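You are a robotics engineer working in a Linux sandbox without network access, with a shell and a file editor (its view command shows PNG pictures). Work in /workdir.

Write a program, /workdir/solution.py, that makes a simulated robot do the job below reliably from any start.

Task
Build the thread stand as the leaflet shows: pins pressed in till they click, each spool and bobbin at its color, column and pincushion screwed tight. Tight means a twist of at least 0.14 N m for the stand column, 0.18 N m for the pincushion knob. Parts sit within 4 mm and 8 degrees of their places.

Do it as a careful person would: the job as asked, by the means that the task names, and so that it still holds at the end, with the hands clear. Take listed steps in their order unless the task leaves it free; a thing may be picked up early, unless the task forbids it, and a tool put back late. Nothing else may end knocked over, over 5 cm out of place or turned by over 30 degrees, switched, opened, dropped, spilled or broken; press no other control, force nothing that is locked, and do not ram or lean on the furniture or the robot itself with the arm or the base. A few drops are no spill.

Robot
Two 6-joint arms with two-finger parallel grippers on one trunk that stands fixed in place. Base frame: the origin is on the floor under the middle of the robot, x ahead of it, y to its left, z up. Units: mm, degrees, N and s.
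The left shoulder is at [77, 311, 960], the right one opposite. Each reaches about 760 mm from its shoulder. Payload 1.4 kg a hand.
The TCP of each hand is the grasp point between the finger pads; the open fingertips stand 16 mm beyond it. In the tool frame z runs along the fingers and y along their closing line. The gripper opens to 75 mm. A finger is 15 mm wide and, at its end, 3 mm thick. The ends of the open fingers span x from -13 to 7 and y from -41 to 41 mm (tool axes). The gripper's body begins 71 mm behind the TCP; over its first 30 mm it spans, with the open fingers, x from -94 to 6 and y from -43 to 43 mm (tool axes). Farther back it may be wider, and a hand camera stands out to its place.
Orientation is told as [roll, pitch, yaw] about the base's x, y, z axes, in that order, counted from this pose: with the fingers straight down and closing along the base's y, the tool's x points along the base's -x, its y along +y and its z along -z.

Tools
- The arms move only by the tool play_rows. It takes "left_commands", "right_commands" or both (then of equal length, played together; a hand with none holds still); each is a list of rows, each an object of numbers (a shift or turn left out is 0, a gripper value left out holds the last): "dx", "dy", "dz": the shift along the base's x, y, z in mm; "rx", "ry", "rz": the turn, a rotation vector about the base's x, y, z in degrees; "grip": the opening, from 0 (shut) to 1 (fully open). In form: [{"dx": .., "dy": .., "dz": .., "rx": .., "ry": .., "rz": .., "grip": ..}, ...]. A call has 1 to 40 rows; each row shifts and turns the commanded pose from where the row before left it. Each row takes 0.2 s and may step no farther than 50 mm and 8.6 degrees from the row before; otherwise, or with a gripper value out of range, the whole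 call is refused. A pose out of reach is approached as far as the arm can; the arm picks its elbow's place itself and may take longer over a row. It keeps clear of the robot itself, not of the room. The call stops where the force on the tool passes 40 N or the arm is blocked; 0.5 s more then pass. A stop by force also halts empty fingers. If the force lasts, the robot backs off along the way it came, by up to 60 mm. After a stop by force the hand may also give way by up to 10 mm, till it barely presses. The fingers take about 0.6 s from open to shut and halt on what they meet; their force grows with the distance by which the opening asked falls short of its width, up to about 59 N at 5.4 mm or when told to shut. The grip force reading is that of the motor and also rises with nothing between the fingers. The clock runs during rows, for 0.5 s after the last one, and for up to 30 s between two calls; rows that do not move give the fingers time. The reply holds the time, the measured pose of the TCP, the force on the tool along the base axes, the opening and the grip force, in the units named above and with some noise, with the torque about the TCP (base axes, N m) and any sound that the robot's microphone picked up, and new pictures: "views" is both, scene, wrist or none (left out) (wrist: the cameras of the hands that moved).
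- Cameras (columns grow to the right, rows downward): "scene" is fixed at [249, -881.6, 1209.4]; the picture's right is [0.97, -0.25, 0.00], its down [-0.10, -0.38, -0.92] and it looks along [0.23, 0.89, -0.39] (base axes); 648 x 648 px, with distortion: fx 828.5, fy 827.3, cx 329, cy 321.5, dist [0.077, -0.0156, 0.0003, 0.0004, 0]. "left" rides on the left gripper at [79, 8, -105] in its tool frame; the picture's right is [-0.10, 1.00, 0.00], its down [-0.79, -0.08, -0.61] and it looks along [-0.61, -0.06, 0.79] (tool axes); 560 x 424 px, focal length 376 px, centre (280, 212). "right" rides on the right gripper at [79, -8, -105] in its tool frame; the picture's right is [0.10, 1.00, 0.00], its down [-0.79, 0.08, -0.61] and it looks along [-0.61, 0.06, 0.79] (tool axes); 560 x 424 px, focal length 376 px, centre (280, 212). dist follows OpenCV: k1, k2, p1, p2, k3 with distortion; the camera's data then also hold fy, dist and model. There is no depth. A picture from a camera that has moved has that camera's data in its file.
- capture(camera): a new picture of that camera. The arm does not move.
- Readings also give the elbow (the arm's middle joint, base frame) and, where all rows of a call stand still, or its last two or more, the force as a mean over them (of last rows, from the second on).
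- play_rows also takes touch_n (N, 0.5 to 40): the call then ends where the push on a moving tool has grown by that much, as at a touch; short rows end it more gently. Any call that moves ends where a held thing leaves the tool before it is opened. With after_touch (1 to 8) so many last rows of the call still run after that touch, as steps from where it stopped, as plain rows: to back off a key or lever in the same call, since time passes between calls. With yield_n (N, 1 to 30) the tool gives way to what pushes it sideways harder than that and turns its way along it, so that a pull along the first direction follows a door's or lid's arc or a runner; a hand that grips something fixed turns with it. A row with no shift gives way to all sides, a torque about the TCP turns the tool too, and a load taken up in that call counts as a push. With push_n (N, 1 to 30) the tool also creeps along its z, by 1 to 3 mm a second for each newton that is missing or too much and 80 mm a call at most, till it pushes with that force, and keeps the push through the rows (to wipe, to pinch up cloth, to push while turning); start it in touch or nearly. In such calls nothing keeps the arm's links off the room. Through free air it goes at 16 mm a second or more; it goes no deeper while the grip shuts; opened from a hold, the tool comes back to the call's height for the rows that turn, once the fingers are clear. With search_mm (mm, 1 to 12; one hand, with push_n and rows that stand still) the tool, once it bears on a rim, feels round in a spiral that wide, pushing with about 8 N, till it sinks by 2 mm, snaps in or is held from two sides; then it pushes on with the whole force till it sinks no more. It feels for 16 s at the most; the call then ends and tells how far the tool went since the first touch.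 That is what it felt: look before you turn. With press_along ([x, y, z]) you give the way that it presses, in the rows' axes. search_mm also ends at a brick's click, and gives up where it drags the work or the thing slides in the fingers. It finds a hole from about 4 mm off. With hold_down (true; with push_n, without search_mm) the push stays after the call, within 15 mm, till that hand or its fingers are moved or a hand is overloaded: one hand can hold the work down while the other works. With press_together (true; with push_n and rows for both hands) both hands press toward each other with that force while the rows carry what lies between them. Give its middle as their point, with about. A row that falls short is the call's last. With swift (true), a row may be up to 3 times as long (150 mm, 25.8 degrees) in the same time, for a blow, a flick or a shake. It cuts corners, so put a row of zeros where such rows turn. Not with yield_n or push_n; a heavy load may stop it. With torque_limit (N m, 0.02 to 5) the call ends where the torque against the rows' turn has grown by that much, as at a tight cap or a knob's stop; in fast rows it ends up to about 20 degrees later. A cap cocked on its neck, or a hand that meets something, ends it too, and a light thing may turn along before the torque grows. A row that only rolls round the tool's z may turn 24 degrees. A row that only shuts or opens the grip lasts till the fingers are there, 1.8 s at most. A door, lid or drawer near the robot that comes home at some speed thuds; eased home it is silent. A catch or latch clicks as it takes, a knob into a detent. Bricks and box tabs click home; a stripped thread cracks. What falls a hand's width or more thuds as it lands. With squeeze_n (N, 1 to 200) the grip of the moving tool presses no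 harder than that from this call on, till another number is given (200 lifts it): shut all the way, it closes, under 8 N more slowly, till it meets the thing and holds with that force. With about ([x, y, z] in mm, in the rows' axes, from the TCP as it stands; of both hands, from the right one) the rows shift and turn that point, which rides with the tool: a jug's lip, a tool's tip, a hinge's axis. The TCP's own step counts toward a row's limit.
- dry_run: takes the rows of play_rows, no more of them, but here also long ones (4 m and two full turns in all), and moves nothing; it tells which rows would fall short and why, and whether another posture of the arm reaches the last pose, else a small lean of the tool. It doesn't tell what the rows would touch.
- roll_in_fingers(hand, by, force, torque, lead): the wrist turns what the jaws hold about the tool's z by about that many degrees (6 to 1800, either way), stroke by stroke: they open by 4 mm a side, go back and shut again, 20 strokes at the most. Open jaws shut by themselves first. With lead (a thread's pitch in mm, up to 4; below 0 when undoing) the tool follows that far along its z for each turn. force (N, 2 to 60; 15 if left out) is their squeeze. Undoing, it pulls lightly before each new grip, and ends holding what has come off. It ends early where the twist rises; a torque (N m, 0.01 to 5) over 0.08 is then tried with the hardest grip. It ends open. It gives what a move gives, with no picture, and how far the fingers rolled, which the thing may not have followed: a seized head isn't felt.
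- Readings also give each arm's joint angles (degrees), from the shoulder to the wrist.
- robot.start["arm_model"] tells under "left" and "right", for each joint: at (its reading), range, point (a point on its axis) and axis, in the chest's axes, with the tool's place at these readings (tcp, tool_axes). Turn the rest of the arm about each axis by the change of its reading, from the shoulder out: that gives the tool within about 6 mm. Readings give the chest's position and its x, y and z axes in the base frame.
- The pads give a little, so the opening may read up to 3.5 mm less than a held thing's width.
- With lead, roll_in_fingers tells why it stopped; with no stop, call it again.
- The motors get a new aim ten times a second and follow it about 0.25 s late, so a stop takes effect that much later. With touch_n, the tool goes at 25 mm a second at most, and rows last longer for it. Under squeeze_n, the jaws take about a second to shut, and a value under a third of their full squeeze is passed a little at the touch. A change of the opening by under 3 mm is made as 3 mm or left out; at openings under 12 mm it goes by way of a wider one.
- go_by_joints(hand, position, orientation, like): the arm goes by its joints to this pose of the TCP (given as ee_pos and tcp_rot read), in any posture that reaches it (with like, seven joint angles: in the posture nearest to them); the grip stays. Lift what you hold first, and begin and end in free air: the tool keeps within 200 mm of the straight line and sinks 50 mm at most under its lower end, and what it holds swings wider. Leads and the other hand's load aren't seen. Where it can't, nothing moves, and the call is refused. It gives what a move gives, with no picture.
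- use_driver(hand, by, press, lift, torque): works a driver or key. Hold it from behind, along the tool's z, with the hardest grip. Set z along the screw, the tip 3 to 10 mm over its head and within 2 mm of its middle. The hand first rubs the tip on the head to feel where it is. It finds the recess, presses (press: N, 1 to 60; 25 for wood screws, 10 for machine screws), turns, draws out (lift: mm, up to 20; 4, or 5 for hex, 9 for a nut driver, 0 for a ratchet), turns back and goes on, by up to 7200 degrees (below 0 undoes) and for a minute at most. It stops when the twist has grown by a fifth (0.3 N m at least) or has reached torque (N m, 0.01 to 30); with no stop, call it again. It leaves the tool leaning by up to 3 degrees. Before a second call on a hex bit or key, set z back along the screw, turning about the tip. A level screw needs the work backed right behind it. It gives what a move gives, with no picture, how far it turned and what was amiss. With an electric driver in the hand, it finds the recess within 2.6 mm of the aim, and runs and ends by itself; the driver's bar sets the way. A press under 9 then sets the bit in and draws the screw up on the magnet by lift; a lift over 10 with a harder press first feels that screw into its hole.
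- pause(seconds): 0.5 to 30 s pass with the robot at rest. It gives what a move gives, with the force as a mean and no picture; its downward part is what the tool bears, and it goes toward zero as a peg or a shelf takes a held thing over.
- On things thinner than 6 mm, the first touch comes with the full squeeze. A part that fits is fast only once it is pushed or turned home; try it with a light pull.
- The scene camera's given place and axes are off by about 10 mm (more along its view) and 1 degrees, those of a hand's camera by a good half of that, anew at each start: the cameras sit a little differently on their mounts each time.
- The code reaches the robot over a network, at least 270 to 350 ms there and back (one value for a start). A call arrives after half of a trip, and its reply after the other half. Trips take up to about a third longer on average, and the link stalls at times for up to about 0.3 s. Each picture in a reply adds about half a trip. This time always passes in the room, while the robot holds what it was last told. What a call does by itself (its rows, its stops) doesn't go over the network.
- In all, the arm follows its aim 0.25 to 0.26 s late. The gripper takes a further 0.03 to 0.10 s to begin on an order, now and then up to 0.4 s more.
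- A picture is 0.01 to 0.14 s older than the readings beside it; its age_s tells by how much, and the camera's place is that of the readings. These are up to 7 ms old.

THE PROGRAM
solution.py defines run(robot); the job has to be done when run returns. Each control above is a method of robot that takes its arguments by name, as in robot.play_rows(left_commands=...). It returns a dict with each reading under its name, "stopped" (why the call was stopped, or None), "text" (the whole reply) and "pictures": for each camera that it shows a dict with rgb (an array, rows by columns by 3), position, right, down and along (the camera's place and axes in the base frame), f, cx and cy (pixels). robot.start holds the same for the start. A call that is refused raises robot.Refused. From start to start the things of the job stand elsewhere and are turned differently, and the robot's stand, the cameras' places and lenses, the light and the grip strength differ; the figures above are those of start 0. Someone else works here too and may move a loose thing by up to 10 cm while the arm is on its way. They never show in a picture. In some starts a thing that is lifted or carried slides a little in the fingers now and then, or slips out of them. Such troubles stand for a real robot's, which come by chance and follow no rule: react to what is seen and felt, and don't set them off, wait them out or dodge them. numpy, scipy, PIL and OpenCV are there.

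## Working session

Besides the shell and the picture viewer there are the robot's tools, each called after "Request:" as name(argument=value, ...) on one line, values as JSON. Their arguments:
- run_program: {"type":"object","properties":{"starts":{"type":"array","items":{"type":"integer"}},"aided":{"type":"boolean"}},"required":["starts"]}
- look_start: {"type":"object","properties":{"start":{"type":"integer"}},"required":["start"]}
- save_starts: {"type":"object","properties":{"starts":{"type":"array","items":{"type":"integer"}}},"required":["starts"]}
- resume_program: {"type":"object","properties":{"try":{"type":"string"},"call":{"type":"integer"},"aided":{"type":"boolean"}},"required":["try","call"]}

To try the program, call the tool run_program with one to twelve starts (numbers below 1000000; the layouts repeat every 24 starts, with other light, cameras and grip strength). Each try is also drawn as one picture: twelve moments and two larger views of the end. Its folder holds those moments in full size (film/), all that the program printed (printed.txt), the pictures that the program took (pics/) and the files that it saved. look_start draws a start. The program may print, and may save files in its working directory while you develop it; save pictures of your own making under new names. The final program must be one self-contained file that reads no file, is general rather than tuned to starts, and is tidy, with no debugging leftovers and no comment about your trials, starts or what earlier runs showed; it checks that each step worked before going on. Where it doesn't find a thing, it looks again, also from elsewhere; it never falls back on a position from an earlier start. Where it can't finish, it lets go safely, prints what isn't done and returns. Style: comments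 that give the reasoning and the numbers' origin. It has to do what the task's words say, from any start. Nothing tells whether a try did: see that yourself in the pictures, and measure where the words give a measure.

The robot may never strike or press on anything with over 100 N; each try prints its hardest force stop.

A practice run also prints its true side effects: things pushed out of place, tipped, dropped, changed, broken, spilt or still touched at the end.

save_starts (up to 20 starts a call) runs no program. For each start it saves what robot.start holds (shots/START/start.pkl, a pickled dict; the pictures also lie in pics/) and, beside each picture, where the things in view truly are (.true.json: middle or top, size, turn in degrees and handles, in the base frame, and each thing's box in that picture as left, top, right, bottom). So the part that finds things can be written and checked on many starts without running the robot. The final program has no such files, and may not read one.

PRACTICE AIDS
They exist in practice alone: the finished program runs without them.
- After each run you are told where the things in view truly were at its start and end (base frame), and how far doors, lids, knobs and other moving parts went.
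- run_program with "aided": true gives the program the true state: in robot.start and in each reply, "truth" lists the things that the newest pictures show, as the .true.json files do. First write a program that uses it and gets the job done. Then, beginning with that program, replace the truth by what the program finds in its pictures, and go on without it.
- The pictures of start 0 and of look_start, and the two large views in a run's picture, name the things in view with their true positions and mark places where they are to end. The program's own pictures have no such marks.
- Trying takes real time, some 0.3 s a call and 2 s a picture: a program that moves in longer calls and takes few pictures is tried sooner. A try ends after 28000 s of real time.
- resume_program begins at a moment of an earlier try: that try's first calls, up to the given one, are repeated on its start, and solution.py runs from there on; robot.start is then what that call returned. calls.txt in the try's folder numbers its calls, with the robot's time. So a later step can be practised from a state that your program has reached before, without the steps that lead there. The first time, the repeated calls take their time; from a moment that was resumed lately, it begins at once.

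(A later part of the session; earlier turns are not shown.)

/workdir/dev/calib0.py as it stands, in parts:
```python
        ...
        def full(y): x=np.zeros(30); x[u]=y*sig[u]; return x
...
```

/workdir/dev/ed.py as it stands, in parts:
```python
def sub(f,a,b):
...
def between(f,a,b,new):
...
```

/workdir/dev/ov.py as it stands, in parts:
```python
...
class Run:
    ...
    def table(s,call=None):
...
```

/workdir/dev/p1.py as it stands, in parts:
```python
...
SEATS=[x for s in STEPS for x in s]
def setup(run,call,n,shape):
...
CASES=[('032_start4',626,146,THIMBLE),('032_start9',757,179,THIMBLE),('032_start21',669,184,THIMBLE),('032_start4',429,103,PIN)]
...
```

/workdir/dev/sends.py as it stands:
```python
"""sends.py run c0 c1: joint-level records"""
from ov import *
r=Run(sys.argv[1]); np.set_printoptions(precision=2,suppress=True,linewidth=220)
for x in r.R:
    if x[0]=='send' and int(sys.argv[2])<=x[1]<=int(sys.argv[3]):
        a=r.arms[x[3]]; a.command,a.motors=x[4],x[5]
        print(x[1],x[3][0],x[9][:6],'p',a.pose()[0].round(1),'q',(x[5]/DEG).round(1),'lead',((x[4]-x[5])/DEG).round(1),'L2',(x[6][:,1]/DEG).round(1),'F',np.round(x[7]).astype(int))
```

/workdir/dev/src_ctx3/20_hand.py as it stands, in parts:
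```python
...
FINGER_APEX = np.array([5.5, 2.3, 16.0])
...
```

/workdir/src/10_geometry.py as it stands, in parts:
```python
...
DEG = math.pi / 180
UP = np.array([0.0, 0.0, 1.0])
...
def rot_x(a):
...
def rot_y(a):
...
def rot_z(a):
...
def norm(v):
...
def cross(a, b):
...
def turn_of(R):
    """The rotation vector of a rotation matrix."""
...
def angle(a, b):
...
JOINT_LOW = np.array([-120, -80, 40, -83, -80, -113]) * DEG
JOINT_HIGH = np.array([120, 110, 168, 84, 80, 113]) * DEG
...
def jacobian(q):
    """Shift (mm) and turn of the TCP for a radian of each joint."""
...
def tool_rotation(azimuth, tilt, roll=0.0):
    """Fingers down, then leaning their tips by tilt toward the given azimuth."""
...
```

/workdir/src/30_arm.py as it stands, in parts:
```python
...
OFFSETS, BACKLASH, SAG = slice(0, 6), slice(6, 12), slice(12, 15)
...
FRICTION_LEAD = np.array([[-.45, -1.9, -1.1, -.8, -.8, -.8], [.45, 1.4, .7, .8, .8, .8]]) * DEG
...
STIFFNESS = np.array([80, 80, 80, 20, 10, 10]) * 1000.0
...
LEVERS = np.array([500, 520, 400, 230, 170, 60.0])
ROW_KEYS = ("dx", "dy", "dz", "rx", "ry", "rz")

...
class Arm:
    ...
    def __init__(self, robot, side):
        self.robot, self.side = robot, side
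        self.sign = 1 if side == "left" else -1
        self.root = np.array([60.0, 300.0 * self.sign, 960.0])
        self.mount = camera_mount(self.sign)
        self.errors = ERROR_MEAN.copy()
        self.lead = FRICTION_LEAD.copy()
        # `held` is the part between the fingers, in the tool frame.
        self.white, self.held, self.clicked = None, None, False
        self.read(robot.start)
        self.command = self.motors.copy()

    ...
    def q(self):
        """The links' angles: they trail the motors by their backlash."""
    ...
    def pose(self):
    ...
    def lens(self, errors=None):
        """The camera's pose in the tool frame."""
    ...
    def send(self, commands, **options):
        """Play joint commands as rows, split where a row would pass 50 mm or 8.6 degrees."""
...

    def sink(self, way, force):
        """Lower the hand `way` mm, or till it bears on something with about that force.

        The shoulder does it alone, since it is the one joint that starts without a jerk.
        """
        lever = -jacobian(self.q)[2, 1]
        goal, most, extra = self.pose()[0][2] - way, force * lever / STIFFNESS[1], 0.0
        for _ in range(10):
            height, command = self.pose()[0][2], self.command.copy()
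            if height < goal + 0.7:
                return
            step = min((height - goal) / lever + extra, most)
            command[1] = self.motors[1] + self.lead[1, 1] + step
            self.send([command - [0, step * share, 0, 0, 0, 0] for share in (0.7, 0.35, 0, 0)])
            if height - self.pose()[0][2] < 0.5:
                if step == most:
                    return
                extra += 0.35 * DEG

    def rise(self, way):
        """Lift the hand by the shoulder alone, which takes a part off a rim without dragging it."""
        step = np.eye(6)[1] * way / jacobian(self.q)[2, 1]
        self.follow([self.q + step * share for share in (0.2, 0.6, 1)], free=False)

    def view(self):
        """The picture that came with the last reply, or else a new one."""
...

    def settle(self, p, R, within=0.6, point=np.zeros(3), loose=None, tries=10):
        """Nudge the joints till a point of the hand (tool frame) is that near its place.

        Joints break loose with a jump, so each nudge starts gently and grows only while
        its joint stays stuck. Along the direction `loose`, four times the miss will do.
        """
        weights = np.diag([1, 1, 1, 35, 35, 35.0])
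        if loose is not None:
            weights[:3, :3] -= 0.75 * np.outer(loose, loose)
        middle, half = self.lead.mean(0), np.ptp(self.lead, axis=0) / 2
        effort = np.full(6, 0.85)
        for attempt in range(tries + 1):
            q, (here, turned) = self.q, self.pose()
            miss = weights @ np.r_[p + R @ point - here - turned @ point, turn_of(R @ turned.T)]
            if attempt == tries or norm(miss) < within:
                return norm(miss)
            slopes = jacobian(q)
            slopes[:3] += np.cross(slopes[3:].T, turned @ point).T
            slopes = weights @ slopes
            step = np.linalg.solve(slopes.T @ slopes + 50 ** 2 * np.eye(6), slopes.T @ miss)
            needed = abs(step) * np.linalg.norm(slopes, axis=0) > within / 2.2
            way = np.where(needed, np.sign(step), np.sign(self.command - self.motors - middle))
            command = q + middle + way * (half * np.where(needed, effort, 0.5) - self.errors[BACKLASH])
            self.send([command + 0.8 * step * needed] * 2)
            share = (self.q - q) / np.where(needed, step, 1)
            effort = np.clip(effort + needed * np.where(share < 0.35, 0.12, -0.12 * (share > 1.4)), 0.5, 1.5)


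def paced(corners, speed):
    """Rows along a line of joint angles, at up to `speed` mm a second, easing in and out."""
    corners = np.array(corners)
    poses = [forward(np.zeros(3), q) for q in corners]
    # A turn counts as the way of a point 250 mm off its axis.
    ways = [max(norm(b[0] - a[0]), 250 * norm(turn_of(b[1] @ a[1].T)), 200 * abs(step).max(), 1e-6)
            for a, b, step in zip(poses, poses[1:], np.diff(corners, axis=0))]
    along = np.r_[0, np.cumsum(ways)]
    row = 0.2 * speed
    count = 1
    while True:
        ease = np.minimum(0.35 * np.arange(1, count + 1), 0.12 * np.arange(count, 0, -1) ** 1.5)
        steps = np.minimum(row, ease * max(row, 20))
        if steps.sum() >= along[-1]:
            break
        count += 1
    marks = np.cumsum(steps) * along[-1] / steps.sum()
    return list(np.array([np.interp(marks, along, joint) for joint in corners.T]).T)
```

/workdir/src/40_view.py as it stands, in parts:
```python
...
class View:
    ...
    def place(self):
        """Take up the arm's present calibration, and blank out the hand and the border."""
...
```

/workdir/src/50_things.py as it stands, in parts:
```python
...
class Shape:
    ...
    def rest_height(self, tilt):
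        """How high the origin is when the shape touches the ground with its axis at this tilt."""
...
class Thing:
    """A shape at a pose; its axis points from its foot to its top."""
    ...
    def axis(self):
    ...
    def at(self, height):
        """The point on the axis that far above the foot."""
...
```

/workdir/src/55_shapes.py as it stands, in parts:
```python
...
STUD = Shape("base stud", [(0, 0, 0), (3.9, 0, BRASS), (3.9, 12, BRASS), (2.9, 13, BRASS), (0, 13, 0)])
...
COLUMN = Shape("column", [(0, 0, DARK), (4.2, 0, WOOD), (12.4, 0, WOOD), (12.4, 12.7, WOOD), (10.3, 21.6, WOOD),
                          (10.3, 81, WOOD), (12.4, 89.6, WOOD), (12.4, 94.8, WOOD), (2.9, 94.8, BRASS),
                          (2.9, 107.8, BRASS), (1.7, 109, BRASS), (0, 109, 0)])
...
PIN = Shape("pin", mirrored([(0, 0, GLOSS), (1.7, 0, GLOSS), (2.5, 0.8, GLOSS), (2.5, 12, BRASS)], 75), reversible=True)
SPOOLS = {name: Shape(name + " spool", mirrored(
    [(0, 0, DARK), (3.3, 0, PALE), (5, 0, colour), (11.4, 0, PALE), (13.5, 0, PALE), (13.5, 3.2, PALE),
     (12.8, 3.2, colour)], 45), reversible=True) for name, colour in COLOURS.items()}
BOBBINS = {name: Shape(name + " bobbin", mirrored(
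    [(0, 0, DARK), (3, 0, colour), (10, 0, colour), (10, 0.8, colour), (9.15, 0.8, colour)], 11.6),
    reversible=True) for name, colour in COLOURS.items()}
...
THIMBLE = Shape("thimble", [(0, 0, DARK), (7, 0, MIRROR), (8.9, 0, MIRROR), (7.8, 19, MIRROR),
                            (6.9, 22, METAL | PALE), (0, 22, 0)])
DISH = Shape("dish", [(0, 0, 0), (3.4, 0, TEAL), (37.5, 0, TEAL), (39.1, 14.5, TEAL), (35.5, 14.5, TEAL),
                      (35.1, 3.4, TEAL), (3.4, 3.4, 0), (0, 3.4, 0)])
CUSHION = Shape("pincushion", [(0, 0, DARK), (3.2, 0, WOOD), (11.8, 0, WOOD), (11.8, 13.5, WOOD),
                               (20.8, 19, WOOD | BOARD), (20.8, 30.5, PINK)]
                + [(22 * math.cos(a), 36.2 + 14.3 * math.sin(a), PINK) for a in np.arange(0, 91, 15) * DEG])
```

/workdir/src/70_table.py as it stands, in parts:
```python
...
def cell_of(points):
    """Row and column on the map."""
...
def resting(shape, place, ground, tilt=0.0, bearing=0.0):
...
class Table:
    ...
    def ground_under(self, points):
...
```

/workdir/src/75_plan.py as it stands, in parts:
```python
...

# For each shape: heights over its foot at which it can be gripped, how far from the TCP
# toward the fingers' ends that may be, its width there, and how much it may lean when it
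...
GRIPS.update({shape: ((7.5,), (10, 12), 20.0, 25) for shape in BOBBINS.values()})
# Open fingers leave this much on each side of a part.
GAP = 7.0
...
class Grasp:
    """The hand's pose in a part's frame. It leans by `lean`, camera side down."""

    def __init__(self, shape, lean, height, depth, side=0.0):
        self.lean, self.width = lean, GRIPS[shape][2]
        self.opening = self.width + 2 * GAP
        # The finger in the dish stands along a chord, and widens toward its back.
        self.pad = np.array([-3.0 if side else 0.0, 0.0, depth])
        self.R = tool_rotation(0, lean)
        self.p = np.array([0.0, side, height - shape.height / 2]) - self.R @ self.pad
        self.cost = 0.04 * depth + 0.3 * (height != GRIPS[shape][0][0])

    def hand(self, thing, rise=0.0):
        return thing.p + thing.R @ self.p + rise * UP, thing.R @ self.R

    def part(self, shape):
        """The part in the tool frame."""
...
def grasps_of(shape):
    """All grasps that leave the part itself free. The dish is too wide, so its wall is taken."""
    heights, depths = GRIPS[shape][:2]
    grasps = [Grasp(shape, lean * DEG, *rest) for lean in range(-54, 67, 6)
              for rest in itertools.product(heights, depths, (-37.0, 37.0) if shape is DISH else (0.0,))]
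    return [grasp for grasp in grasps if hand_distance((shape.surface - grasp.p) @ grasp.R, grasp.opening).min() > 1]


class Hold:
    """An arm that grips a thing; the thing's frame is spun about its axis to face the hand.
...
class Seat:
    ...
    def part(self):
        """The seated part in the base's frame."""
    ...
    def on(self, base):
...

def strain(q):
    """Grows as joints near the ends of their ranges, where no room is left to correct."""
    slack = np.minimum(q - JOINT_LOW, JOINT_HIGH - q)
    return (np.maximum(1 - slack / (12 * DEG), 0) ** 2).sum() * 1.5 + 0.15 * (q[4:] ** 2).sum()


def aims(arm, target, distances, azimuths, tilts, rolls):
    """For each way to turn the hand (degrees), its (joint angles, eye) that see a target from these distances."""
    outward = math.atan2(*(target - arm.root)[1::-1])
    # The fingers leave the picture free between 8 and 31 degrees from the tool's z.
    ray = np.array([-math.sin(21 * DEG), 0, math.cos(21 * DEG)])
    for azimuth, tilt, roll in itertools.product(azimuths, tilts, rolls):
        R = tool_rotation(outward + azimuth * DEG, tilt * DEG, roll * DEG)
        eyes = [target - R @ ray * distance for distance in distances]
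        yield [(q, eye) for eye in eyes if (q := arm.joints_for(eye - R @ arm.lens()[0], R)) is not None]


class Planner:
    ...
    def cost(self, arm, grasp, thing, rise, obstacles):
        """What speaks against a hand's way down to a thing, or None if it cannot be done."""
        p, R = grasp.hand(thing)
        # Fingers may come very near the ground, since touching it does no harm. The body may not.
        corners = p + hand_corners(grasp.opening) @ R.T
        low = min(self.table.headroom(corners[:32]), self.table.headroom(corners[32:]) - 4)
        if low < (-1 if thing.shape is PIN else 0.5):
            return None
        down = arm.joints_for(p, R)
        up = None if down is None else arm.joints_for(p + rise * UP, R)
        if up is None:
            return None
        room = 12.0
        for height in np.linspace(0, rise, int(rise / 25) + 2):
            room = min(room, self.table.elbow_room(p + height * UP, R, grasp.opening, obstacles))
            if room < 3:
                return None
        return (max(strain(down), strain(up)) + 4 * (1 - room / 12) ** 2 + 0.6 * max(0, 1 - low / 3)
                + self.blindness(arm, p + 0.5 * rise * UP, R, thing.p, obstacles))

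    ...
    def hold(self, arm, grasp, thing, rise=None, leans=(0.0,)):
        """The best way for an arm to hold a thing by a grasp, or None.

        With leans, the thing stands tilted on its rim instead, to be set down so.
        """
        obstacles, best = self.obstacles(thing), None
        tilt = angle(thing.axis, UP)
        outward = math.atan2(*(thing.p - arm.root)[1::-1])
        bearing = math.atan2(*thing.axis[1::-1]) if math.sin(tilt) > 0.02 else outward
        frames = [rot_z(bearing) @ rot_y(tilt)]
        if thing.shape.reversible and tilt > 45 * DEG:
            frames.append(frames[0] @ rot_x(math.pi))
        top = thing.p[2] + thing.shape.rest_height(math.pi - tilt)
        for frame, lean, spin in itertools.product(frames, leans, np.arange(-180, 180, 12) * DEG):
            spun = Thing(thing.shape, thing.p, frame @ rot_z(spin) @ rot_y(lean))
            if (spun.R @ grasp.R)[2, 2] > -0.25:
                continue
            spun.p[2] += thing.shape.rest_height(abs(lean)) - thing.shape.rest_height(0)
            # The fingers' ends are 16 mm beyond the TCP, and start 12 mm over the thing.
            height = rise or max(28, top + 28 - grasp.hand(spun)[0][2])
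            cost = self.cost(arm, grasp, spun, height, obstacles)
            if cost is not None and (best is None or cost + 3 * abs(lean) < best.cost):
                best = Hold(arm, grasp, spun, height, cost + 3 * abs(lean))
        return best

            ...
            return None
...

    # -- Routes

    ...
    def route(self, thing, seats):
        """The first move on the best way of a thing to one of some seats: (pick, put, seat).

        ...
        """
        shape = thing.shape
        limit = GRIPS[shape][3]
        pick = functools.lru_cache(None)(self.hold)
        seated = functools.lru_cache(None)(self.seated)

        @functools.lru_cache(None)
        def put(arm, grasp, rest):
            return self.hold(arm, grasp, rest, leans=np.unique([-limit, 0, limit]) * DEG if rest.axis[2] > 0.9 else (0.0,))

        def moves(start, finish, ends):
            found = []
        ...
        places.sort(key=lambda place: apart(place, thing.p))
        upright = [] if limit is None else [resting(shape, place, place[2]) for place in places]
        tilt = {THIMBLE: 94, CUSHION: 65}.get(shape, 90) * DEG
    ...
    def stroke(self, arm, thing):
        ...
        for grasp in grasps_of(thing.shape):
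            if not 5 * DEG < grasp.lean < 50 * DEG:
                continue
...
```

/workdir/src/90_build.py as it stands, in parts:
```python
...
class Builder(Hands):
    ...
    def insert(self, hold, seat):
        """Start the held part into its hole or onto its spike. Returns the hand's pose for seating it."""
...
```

```bash
cd /workdir; cp -r src dev/src_ctx4
python - <<'E'
import sys; sys.path.insert(0,'dev')
from ed import *
# ---- arm
sub('30_arm.py',"""ROW_KEYS =""","""# How far (mm) a nudge of each joint may miss: the elbow and the wrist's pitch start with a jerk.
JERKS = np.array([0.25, 0.2, 1.5, 0.6, 0.45, 0.2])
ROW_KEYS =""")
sub('30_arm.py',"""        self.lead = FRICTION_LEAD.copy()
""","""        self.lead, self.effort = FRICTION_LEAD.copy(), np.full((2, 6), 0.85)
""")
between('30_arm.py',"    def sink(self","    def rise(self",'''    def sink(self, way, force):
        """Lower the hand `way` mm, or till it bears on something with about that force.

        The shoulder does it alone, since it starts with hardly a jerk. Its friction may be
        a degree more than was learnt, so it gets up to three more shoves to break loose,
        and one more once it has moved.
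        """
        lever = -jacobian(self.q)[2, 1]
        goal, most = self.pose()[0][2] - way, force * lever / STIFFNESS[1]
        lead, shoves = self.lead[1, 1], 3
        for _ in range(14):
            height, command = self.pose()[0][2], self.command.copy()
            if height < goal + 0.7:
                return
            step = min((height - goal) / lever, most)
            command[1] = self.motors[1] + lead + step
            self.send([command - [0, step * share, 0, 0, 0, 0] for share in (0.7, 0.35, 0, 0)])
            if height - self.pose()[0][2] > 0.6:
                shoves = min(shoves, 1)
            elif lead - self.lead[1, 1] + step > most - 0.2 * DEG and (shoves := shoves - 1) < 0:
                return
            else:
                lead += 0.4 * DEG

''')
between('30_arm.py',"    def settle(self","\n\ndef paced",'''    def settle(self, p, R, within, point, loose=None, tries=8):
        """Nudge the joints till a point of the hand (tool frame) is that near its place.

        Joints break loose with a jerk, so as few as will do are moved; each nudge starts
        gently and grows only while its joint stays stuck. A lean of 4 degrees, a spin of 8
        and a miss of 6 mm along the direction `loose` each count as one millimetre.
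        """
        weights = np.diag([1, 1, 1, 14, 14, 7.0])
        if loose is not None:
            weights[:3, :3] -= 5 / 6 * np.outer(loose, loose)
        middle, half = self.lead.mean(0), np.ptp(self.lead, axis=0) / 2
        self.effort += 0.2 * (0.85 - self.effort) * (tries > 0)
        for attempt in range(tries + 1):
            q, (here, turned) = self.q, self.pose()
            miss = weights @ np.r_[p + R @ point - here - turned @ point, turn_of(R @ turned.T)]
            if (off := max(norm(miss[:3]), norm(miss[3:]))) < within or attempt == tries:
                return off
            slopes = jacobian(q)
            slopes[:3] += np.cross(slopes[3:].T, turned @ point).T
            step = sparse_step(weights @ slopes, miss)
            needed, side = step != 0, ((step > 0).astype(int), np.arange(6))
            way = np.where(needed, np.sign(step), np.sign(self.command - self.motors - middle))
            command = q + middle + way * (half * np.where(needed, self.effort[side], 0.4) - self.errors[BACKLASH])
            self.send([command + 0.8 * step] * 2)
            share = (self.q - q) / np.where(needed, step, 1)
            change = np.where(share < 0.35, 0.15, -0.12 * np.clip(share - 1.2, 0, 3))
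            self.effort[side] = np.clip(self.effort[side] + needed * change, 0.2, 1.8)


def sparse_step(slopes, miss):
    """The turn of up to four joints that is likely to leave least of a miss."""
    options = []
    for joints in (list(chosen) for count in range(1, 5) for chosen in itertools.combinations(range(6), count)):
        # A joint goes about a third more or less than it is asked to.
        rows = np.vstack([slopes[:, joints], np.diag(np.linalg.norm(slopes[:, joints], axis=0) / 3)])
        wanted, step = np.r_[miss, np.zeros(len(joints))], np.zeros(6)
        step[joints] = np.linalg.lstsq(rows, wanted, rcond=None)[0]
        options.append((norm(rows @ step[joints] - wanted) ** 2 + norm(JERKS[joints]) ** 2, step))
    return min(options, key=lambda option: option[0])[1]
''')
# ---- planner
between('75_plan.py',"# For each shape: heights","# Open fingers leave",'''# For each shape: the heights over its foot at which it can be gripped, with its widths there;
# how far from the TCP toward the fingers' ends that may be; and how much it may lean when
# it is set down (degrees; less than half of what would tip it over).
GRIPS = {COLUMN: ({88: 24.8, 62: 20.6}, (0, 8), 0), PIN: ({61: 5.0, 45: 5.0}, (0,), 0),
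         THIMBLE: ({13: 17.0}, (5, 10, 12), 15), DISH: ({10.5: 4.0}, (11,), 0),
         CUSHION: ({26: 43.0}, (3, 9), 8), STUD: ({8: 7.8}, (10, 12), 0)}
GRIPS.update({shape: ({34: 27.0, 25: 27.0}, (0, 7), 13) for shape in SPOOLS.values()})
GRIPS.update({shape: ({7.5: 20.0}, (10, 12), 25) for shape in BOBBINS.values()})
''')
between('75_plan.py',"    def __init__(self, shape, lean, height","    def hand(self",'''    def __init__(self, shape, lean, height, depth, side=0.0):
        widths = GRIPS[shape][0]
        self.lean, self.width = lean, widths.get(height, 0.0)
        self.opening = self.width + 2 * GAP
        # The finger in the dish stands along a chord, and widens toward its back.
        self.pad = np.array([-3.0 if side else 0.0, 0.0, depth])
        self.R = tool_rotation(0, lean)
        self.p = np.array([0.0, side, height - shape.height / 2]) - self.R @ self.pad
        self.cost = 0.04 * depth + 0.3 * (height != max(widths))

''')
between('75_plan.py',"    heights, depths = GRIPS","    return [grasp for",'''    def depths(lean):
        # A lying pin is so low that only the fingers' lowest corners reach past its middle.
        if shape is PIN and abs(math.sin(lean)) > 0.65:
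            return [FINGER_APEX[2] - (PIN.radius - 6 * abs(math.cos(lean))) / abs(math.sin(lean))]
        return GRIPS[shape][1]

    grasps = [Grasp(shape, lean, *rest) for lean in np.arange(-174, 181, 6) * DEG
              for rest in itertools.product(GRIPS[shape][0], depths(lean), (-37.0, 37.0) if shape is DISH else (0.0,))]
''')
between('75_plan.py',"def strain(q)","def aims",'''def strain(q):
    """Grows as joints near the ends of their ranges, where no room is left to correct.
    A nearly stretched elbow runs out of reach long before that."""
    slack = np.minimum(q - JOINT_LOW, JOINT_HIGH - q)
    return (1.5 * (np.maximum(1 - slack / (12 * DEG), 0) ** 2).sum() + 0.15 * q[4] ** 2 + 0.08 * q[5] ** 2
            + 2.5 * max(1 - (q[2] - JOINT_LOW[2]) / (30 * DEG), 0) ** 2)


''')
sub('75_plan.py',"if low < (-1 if thing.shape is PIN else 0.5):","if low < (-1.5 if thing.shape is PIN else 0):")
between('75_plan.py',"        With leans, the thing stands","    # -- Routes",'''        With leans, the thing rests on its rim instead, to be set down so.
        """
        obstacles, best = self.obstacles(thing), None
        tilt = angle(thing.axis, UP)
        outward = math.atan2(*(thing.p - arm.root)[1::-1])
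        bearing = math.atan2(*thing.axis[1::-1]) if math.sin(tilt) > 0.02 else outward
        frames, spins = [rot_z(bearing) @ rot_y(tilt)], np.arange(-180, 180, 12) * DEG
        if thing.shape.reversible and tilt > 45 * DEG:
            frames.append(frames[0] @ rot_x(math.pi))
        if math.sin(tilt) > 0.85:
            # The fingers close about level on a lying part.
            spins = spins[abs(np.sin(spins)) < 0.42]
        top = thing.p[2] + thing.shape.rest_height(math.pi - tilt)
        for frame, lean, spin in itertools.product(frames, leans, spins):
            R = frame @ rot_z(spin) @ rot_y(lean)
            if R[2] @ grasp.R[:, 2] > -0.25:
                continue
            spun = Thing(thing.shape, thing.p, R)
            spun.p[2] += thing.shape.rest_height(angle(spun.axis, UP)) - thing.shape.rest_height(tilt)
            # The fingers' ends are 16 mm beyond the TCP, and start 12 mm over the thing.
            height = rise or max(28, top + 28 - grasp.hand(spun)[0][2])
            cost = self.cost(arm, grasp, spun, height, obstacles)
            if cost is not None and (best is None or cost + 3 * abs(lean) < best.cost):
                best = Hold(arm, grasp, spun, height, cost + 3 * abs(lean))
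        return best

    def seated(self, arm, grasp, seat):
        """A hold of a part at its seat. The camera best sees both with a lean near 20 degrees."""
        if not -13 * DEG < grasp.lean < 70 * DEG:
            return None
        hold = self.hold(arm, grasp, seat.on(self.table.base), rise=seat.entry - seat.foot + 25)
        if hold:
            # The picture ends 8 degrees from the tool's z, so a long part's foot may leave it.
            x, _, z = grasp.part(seat.shape).at(0) - arm.lens()[0]
            hold.cost += ((grasp.lean - 20 * DEG) / (22 * DEG)) ** 2 + max(15 - math.atan2(-x, z) / DEG, 0) ** 2 / 9
        return hold

''')
between('75_plan.py',"        shape = thing.shape\n        limit","        def moves(",'''        shape = thing.shape
        leans = tuple(np.unique(np.array([-1, 0, 1]) * GRIPS[shape][2] * DEG))
        pick = functools.lru_cache(None)(self.hold)
        put = functools.lru_cache(None)(functools.partial(self.hold, leans=leans))
        seated = functools.lru_cache(None)(self.seated)

''')
sub('75_plan.py',"upright = [] if limit is None else [resting(shape, place, place[2]) for place in places]","upright = [resting(shape, place, place[2]) for place in places if shape is not PIN]")
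sub('75_plan.py',"            if not 5 * DEG < grasp.lean < 50 * DEG:","            if not 5 * DEG < grasp.lean < 50 * DEG or grasp.width < 24:")
E
cd dev; cat > p3.py <<'E'
from p1 import *
def hl(h): return '%s lean%.0f d%.0f az%.0f c%.1f'%(h.arm.side,h.grasp.lean/DEG,h.grasp.pad[2],math.atan2(*-h.grasp.hand(h.thing)[1][1::-1,0])/DEG,h.cost)
def chain(P,t,seats,quiet=False):
    o=[]
    for k in range(4):
        t0=time.time()
        try: pick,put,seat=P.route(t,seats)
        except Trouble as e: o.append('FAIL %.0fs'%(time.time()-t0)); return o,None
        o.append('%s -> %s %s t%.0f %.0fs'%(hl(pick),hl(put),'SEAT' if seat else put.thing.p[:2].astype(int),angle(put.thing.axis,UP)/DEG,time.time()-t0))
        P.table.loose.remove(t)
        if seat: return o,seat
        tilt=angle(put.thing.axis,UP); g=P.table.level[cell_of(put.thing.p)]
        t=resting(t.shape,put.thing.p,g,0 if tilt<.7 else {THIMBLE:94,CUSHION:65}.get(t.shape,90)*DEG,math.atan2(*put.thing.axis[1::-1])); P.table.loose.append(t)
    return o+['LOOP'],None
if __name__=='__main__':
  for c in CASES:
    P,t=setup(*c)
    if t.shape is THIMBLE: t.p[2]=P.table.ground_under(t.p[None])[0]+THIMBLE.rest_height(94*DEG)
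    print(c[0],*chain(P,t,[x for x in SEATS if x.shape is t.shape][-1:])[0],sep='\n   ')
E
python p3.py
```

```text
032_start4
   right lean-78 d12 az-0 c0.0 -> right lean-78 d12 az-90 c0.2 [ 379 -492] t94 4s
   right lean60 d12 az90 c0.6 -> right lean60 d12 az64 c4.3 SEAT t0 1s
032_start9
   right lean-96 d12 az3 c0.0 -> right lean-96 d12 az-150 c0.3 [ 352 -534] t94 5s
   right lean60 d12 az30 c0.4 -> right lean60 d12 az58 c3.7 SEAT t0 1s
032_start21
   left lean84 d12 az-157 c0.2 -> left lean84 d12 az-90 c0.1 [436 234] t94 10s
   left lean66 d12 az-90 c0.3 -> left lean66 d12 az23 c0.8 [406 444] t15 2s
   left lean24 d10 az23 c0.0 -> left lean24 d10 az34 c0.4 SEAT t0 1s
032_start4
   right lean-60 d17 az-18 c0.6 -> right lean-60 d17 az90 c0.9 [ 409 -300] t90 1s
   right lean48 d18 az-90 c0.7 -> right lean48 d18 az71 c1.7 SEAT t0 0s
```

```bash
cd /workdir && wc -l src/*.py && cat src/90_build.py
```

```text
   162 src/10_geometry.py
    56 src/20_hand.py
   272 src/30_arm.py
   167 src/40_view.py
   248 src/50_things.py
    35 src/55_shapes.py
   120 src/60_calibrate.py
   202 src/70_table.py
   347 src/75_plan.py
   204 src/80_look.py
   181 src/85_handle.py
   338 src/90_build.py
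  2332 total


# ---------------------------------------------------------------------------
# Building the stand
# ---------------------------------------------------------------------------

# The leaflet's steps. The pins may go into their holes in any order.
CENTRE = np.zeros(3)
STEPS = [[Seat(COLUMN, CENTRE, 772, 785)],
         [Seat(PIN, SITES[name], 760.5, 772.1) for name in COLOURS],
         *[[Seat(SPOOLS[name], SITES[name], 772.1, 835.5)] for name in COLOURS],
         *[[Seat(BOBBINS[name], SITES[name], 817.1, 835.5)] for name in COLOURS],
         [Seat(THIMBLE, SITES["peg"], 771.5, 785.5)],
         [Seat(DISH, CENTRE, 867, 881.3)],
         [Seat(CUSHION, CENTRE, 870.5, 881.3)]]
# These parts go in only a few mm by their weight; so much shows that they have. For the others it is 4.5.
SHORT_ENTRIES = {PIN: 1.1, COLUMN: 3.0, CUSHION: 2.5}
# The twist that is aimed at, over what free turning reads: about twice what the task
# asks for, since the reading is reckoned from the motors.
TWISTS = {COLUMN: 0.30, CUSHION: 0.35}
# Where a part is tried next if it bears on a rim, along and across the camera's sight (mm).
# Holes take their parts from about 1.4 mm off, and the distance is what is least sure.
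OFFSETS_TO_TRY = [(0, 0), (0, 0), (1.7, 0), (-1.7, 0), (0, 0), (0, 1.5), (0, -1.5), (3.2, 0), (-3.2, 0)]


class Builder(Hands):
    def __init__(self, robot):
        super().__init__(robot)
        # The parts on the base by their seats, and the seats whose parts are fully home.
        self.mounted, self.done = {}, set()
        self.refused = robot.Refused

    def draw_base_near(self):
        """Slide the base by its stud to where both hands can work on it from above."""
        self.find_base()
        place = self.planner.nearer_base()
        shift = place - self.table.base.p
        if norm(shift) < 25:
            return
        stud = self.table.fitted()[0]
        holds = [self.planner.hold(arm, grasp, stud) for arm in self.arms for grasp in grasps_of(STUD)]

        def cost(hold):
            p, R = hold.grasp.hand(hold.thing)
            q = hold.arm.joints_for(p + shift, R)
            return np.inf if q is None else hold.cost + strain(q) + hold.grasp.lean

        hold = min(filter(None, holds), key=cost, default=None)
        if hold is None or cost(hold) == np.inf:
            raise Trouble("the base's stud is out of reach")
        arm, self.grasp = hold.arm, hold.grasp
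        arm.grip(hold.grasp.opening)
        self.sight_base(self.go(arm, arm.joints_for(*hold.grasp.hand(hold.thing, hold.rise))))
        if apart(self.table.base.p, stud.p) > 10:
            raise Trouble("the base is not where it was")
        p, R = hold.grasp.hand(Thing(STUD, at_height(self.table.base.p, stud.p[2]), hold.thing.R))
        arm.line(p, R, 25)
        arm.settle(p, R, within=1.1, point=hold.grasp.pad, tries=6)
        self.close(arm, hold.grasp, STUD)
        try:
            arm.line(p + shift, R, 40, free=False)
        finally:
            self.table.base.p += at_height(arm.pose()[0] - p, 0)
            self.let_go(arm, 45)
        self.find_base()

    # -- Fitting a part

    def hover(self, arm, p, R, point, gap=4, within=0.55, tries=10):
        """Settle a point of the hand a gap short of a pose, on the way that the shoulder alone would take it."""
        slopes = jacobian(arm.q)
        down = unit(slopes[:3, 1] + cross(slopes[3:, 1], R @ point))
        return arm.settle(p + gap * down / down[2], R, within, point, loose=down, tries=tries)

    def aim(self, arm, seat, R, carried=False):
        """Look at the held part and the base. Returns the hand's pose that puts the one on the
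        other's seat, and how far above that it is."""
        view = arm.view()
        held, target = self.sight_held(view, carried), seat.on(self.sight_base(view))
        return *hand_for(held, R, target), held.carried(*view.tool).at(0)[2] - target.at(0)[2]

    def sink_and_look(self, arm, seat, R, way):
        """Returns how far the held part's foot gets below the rim that it is to pass."""
        arm.sink(way, 3.5)
        return seat.entry - seat.foot - self.aim(arm, seat, R)[2]

    def feel_rim(self, arm, seat, p, R):
        """Set the part down beside its hole. That touch tells its distance, which a picture hardly does."""
        travel, things = seat.entry - seat.foot, self.table.fitted()
        p = max((p + travel * UP + side * R[:, 1] for side in (-7.5, 7.5)),
                key=lambda p: self.table.elbow_room(p, R, arm.opening, things, 25))
        arm.line(p + 10 * UP, R, 25, free=False)
        self.hover(arm, p, R, arm.held.at(0), gap=8, within=1.4, tries=4)
        self.bears_at(arm, self.sink_and_look(arm, seat, R, arm.pose()[0][2] - p[2] + 7))
        arm.rise(5)

    def insert(self, hold, seat):
        """Start the held part into its hole or onto its spike. Returns the hand's pose for seating it."""
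        arm, travel = hold.arm, seat.entry - seat.foot
        hold, R, view = self.carry(hold)
        if apart(seat.on(self.sight_base(view)).p, hold.thing.p) > 10:
            hold = self.planner.seated(arm, self.grasp, seat)
            if hold is None:
                raise Trouble("the base has been moved out of reach")
            hold, R, view = self.carry(hold)
        p, R, _ = self.aim(arm, seat, R, carried=True)
        felt, enough = seat.shape in SHORT_ENTRIES, SHORT_ENTRIES.get(seat.shape, 4.5)
        if felt:
            self.feel_rim(arm, seat, p, R)
        for along, sideways in OFFSETS_TO_TRY:
            arm.line(p + (travel + 7) * UP, R, 25, free=False, views="wrist")
            p, R, above = self.aim(arm, seat, R)
            for _ in range(3):
                rim = p + travel * UP + along * unit(at_height(-R[:, 0], 0)) + sideways * R[:, 1]
                if self.hover(arm, rim, R, arm.held.at(0), tries=0) < 0.7:
                    break
                self.hover(arm, rim, R, arm.held.at(0))
                p, R, above = self.aim(arm, seat, R)
            depth = self.sink_and_look(arm, seat, R, above - travel + enough + 3)
            if depth > enough:
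                return self.aim(arm, seat, R)[:2]
            if not felt:
                self.bears_at(arm, depth)
                felt = True
            arm.rise(5)
        raise Trouble(f"the {seat.shape.name} does not go into its place")

    def press(self, arm, p, R, point):
        """Press on at a pose, harder and harder, till a click is heard. Push fits take up to about 25 N."""
        q = arm.joints_for(p, R, spare=4 * DEG)
        if q is None:
            raise Trouble(f"the {arm.side} arm cannot press there")
        arm.clicked = False
        for force in range(3, 28, 3):
            arm.follow([q + arm.press_lead(q, -force * UP)], free=False)
            here, turned = arm.pose()
            if arm.clicked:
                break
            if apart(here + turned @ point, p + R @ point) > 6:
                arm.relax()
                raise Trouble("the hand skids while it presses")
        return arm.clicked

    def press_top(self, seat, height):
        """Press a started pin home with the shut fingers' ends, for when it slides in their grip."""
        holds = [self.planner.seated(arm, Grasp(PIN, lean * DEG, PIN.height, FINGER_APEX[2]), seat)
                 for arm in self.arms for lean in range(0, 25, 6)]
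        hold = min(filter(None, holds), key=lambda hold: hold.cost + 9 * hold.grasp.lean, default=None)
        if hold is None:
            raise Trouble("the pin's top is out of reach")
        arm, self.grasp = hold.arm, hold.grasp
        arm.grip(0)
        base = self.sight_base(self.go(arm, arm.joints_for(*hold.grasp.hand(hold.thing, hold.rise))))
        p, R = hold.grasp.hand(Thing(PIN, seat.on(base).p, hold.thing.R))
        arm.line(p + (height + 8) * UP, R, 25)
        self.hover(arm, p + height * UP, R, hold.grasp.pad, gap=6)
        arm.sink(10, 3)
        self.press(arm, p, R, hold.grasp.pad)
        self.let_go(arm, 30)
        return arm.view()

    def mount(self, hold, seat):
        """Bring the held part as far home as it goes, and let go of it."""
        arm, shape = hold.arm, seat.shape
        p, R = self.insert(hold, seat)
        if shape is PIN:
            self.press(arm, p, R, arm.held.at(0))
        else:
            if arm.pose()[0][2] - p[2] > 12:
                arm.line(p + 3 * UP, R, 25, free=False)
            arm.sink(arm.pose()[0][2] - p[2] + 1, 3 if shape in TWISTS else 2)
        self.mounted[seat] = seat.part()
        self.table.base.shape.parts.append(self.mounted[seat])
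        self.let_go(arm, hold.rise)
        return arm.view()

    # -- Checking

    def height_over(self, seat, view):
        """How far over its seat a picture shows a part on the base; None if it does not show it."""
        base = self.sight_base(view)
        target = seat.on(base)
        others = [base] + [part.carried(base.p, base.R) for part in base.shape.parts if part is not self.mounted[seat]]
        start = max((target.carried(height * UP, np.eye(3)) for height in np.arange(-1, seat.entry - seat.foot + 2)),
                    key=lambda thing: view.agreement(thing.outline(view, others)))
        seen = fit(start, [view], (0.4, 0.4, 1), (2, 2, 1), others=others)
        return seen.p[2] - target.p[2] if seen.support > 0.42 and seen.evidence > 15 else None

    def check(self, seat, views):
        """How far over its seat a part is. It is looked for from several sides before it counts as lost."""
        views, place = list(views), seat.on(self.table.base).p
        arm = views[-1].arm if views else self.nearest_arm(place)
        for index in range(len(views) + 3):
            if index == len(views):
                views.append(self.go(arm, self.planner.viewpoint(arm, place, views, 200)))
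            with contextlib.suppress(Trouble):
                if (height := self.height_over(seat, views[index])) is not None:
                    return height
        self.find_base()
        if apart(seat.on(self.table.base).p, place) > 15:
            return self.check(seat, [])
        self.table.base.shape.parts.remove(self.mounted.pop(seat))
        self.done.discard(seat)
        raise Trouble(f"the {seat.shape.name} is not in its place")

    # -- Threads

    def swing_round(self, arm, pose, axis_point, angles, push=0.0, **options):
        """Turn the hand from a pose about an upright axis, through these angles, pressing down."""
        p, R = pose
        goals = [arm.joints_for(axis_point + rot_z(a) @ (p - axis_point), rot_z(a) @ R, spare=5 * DEG) for a in angles]
        if any(q is None for q in goals):
            raise Trouble(f"the {arm.side} arm cannot turn that far")
        arm.follow([q + arm.press_lead(q, -push * UP) for q in goals], free=False, **options)
        return -arm.reply[arm.side + "_torque"][2] * np.sign(angles[-1] - angles[0])

    def screw(self, seat):
        """Turn a started part down, stroke by stroke, and tighten it.

        The base is held only by its friction on the table, so the hand presses down:
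        lightly while the thread runs free, and hard for the last degrees.
        """
        part = seat.on(self.table.base).carried(4 * UP, np.eye(3))
        hold, sweep = max((self.planner.stroke(arm, part) for arm in self.arms), key=lambda stroke: stroke[1])
        if hold is None:
            raise Trouble(f"no hand can turn the {seat.shape.name}")
        arm, grasp, self.grasp = hold.arm, hold.grasp, hold.grasp
        arm.grip(grasp.opening)
        view = self.go(arm, arm.joints_for(*grasp.hand(hold.thing, hold.rise)))
        free = []
        for stroke in range(int(3600 * DEG / sweep)):
            height = self.height_over(seat, view)
            if height is None:
                raise Trouble(f"the {seat.shape.name} does not show on its stud")
            middle = seat.on(self.table.base).p + max(height, 0) * UP
            if apart(middle, part.p) > 25:
                raise Trouble("the base is not where it was")
            pose = grasp.hand(Thing(seat.shape, middle, hold.thing.R))
            if norm(pose[0] - arm.pose()[0]) > 3:
                arm.line(*pose, 35)
                arm.settle(*pose, within=2.2, point=grasp.pad, tries=4)
            self.close(arm, grasp, seat.shape)
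            # The fingers have drawn the part between them.
            pose = p, R = arm.pose()
            middle = middle - R[:, 1] * ((middle - p) @ R[:, 1])
            turned, tight = 0.0, False
            while turned < sweep - 1e-6 and not tight:
                step = min(sweep - turned, sweep if height > 3 else 33 * DEG)
                twist = self.swing_round(arm, pose, middle, -turned - np.linspace(0, step, int(step / (7 * DEG)) + 2)[1:], 4)
                turned += step
                if free and twist > np.median(free) + 0.13 and height < 4:
                    for more in np.arange(6) * 3 * DEG:
                        twist = self.swing_round(arm, pose, middle, -turned - more + np.array([2, 1, 0]) * DEG, 12)
                        if tight := twist > np.median(free) + TWISTS[seat.shape]:
                            break
                    turned += more
                else:
                    free.append(twist)
            if tight:
                self.let_go(arm, 45)
                return
            arm.relax()
            arm.grip(grasp.opening)
            self.swing_round(arm, grasp.hand(Thing(seat.shape, middle, hold.thing.R)), middle, np.linspace(-turned, 0, int(turned / (7.5 * DEG)) + 2), views="wrist")
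            view = arm.view()
        raise Trouble(f"the {seat.shape.name} does not get tight")

    # -- The job

    def advance(self, seats):
        """One move of a part toward one of some seats, and all that it then takes to get it home."""
        seat, views = next((seat for seat in seats if seat in self.mounted), None), []
        if seat is None:
            thing, views = self.find(seats[0].shape)
            pick, put, seat = self.planner.route(thing, seats)
            self.pick(pick, thing, views)
            if seat is None:
                return self.put(put)
            views = [self.mount(put, seat)]
        height = self.check(seat, views)
        if seat.shape is PIN and not (views and views[0].arm.clicked and height < 4):
            height = self.check(seat, [self.press_top(seat, height)])
        if seat.shape in TWISTS:
            self.screw(seat)
        elif height > 4:
            raise Trouble(f"the {seat.shape.name} is {height:.0f} mm short of its place")
        self.done.add(seat)

    def persist(self, step, *arguments, tries=4):
        """Do a step; after trouble, get the hands clear and try it anew."""
        for _ in range(tries):
            try:
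                if self.planner:
                    self.recover()
                return step(*arguments)
            except (Trouble, self.refused) as trouble:
                print("Trouble:", trouble)
        raise Trouble("too much went wrong")

    def build(self, steps):
        for seats in steps:
            # A part may be set down twice on its way.
            for _ in range(5 * len(seats)):
                if free := [seat for seat in seats if seat not in self.done]:
                    self.persist(self.advance, free, tries=6)
            if not self.done.issuperset(seats):
                raise Trouble(f"the {seats[0].shape.name} did not get to its place")

    def audit(self):
        """Look the whole stand over. The pins are hidden by now, but the spools stand on them."""
        middle = at_height(self.table.base.p, 825)
        views = [view for arm in self.arms for view in self.look_at(arm, middle, 2, 270)]
        for seat in [seat for seat in self.mounted if seat.shape is not PIN]:
            self.check(seat, views)

    def finish(self):
        """Leave the hands empty and clear of everything."""
        for arm in self.arms:
            arm.grip(FULL_OPENING)
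            self.park(arm)


def run(robot):
    builder = Builder(robot)
    try:
        builder.persist(builder.survey)
        builder.persist(builder.draw_base_near)
        for _ in range(2):
            builder.build(STEPS)
            builder.persist(builder.audit)
            if all(builder.done.issuperset(seats) for seats in STEPS):
                break
    except Trouble as trouble:
        print("Giving up:", trouble)
    with contextlib.suppress(Trouble):
        builder.persist(builder.finish)
    missing = [seat.shape.name for seats in STEPS for seat in seats if seat not in builder.done]
    print("Not done: " + ", ".join(missing) if missing else "The thread stand is built.")
```

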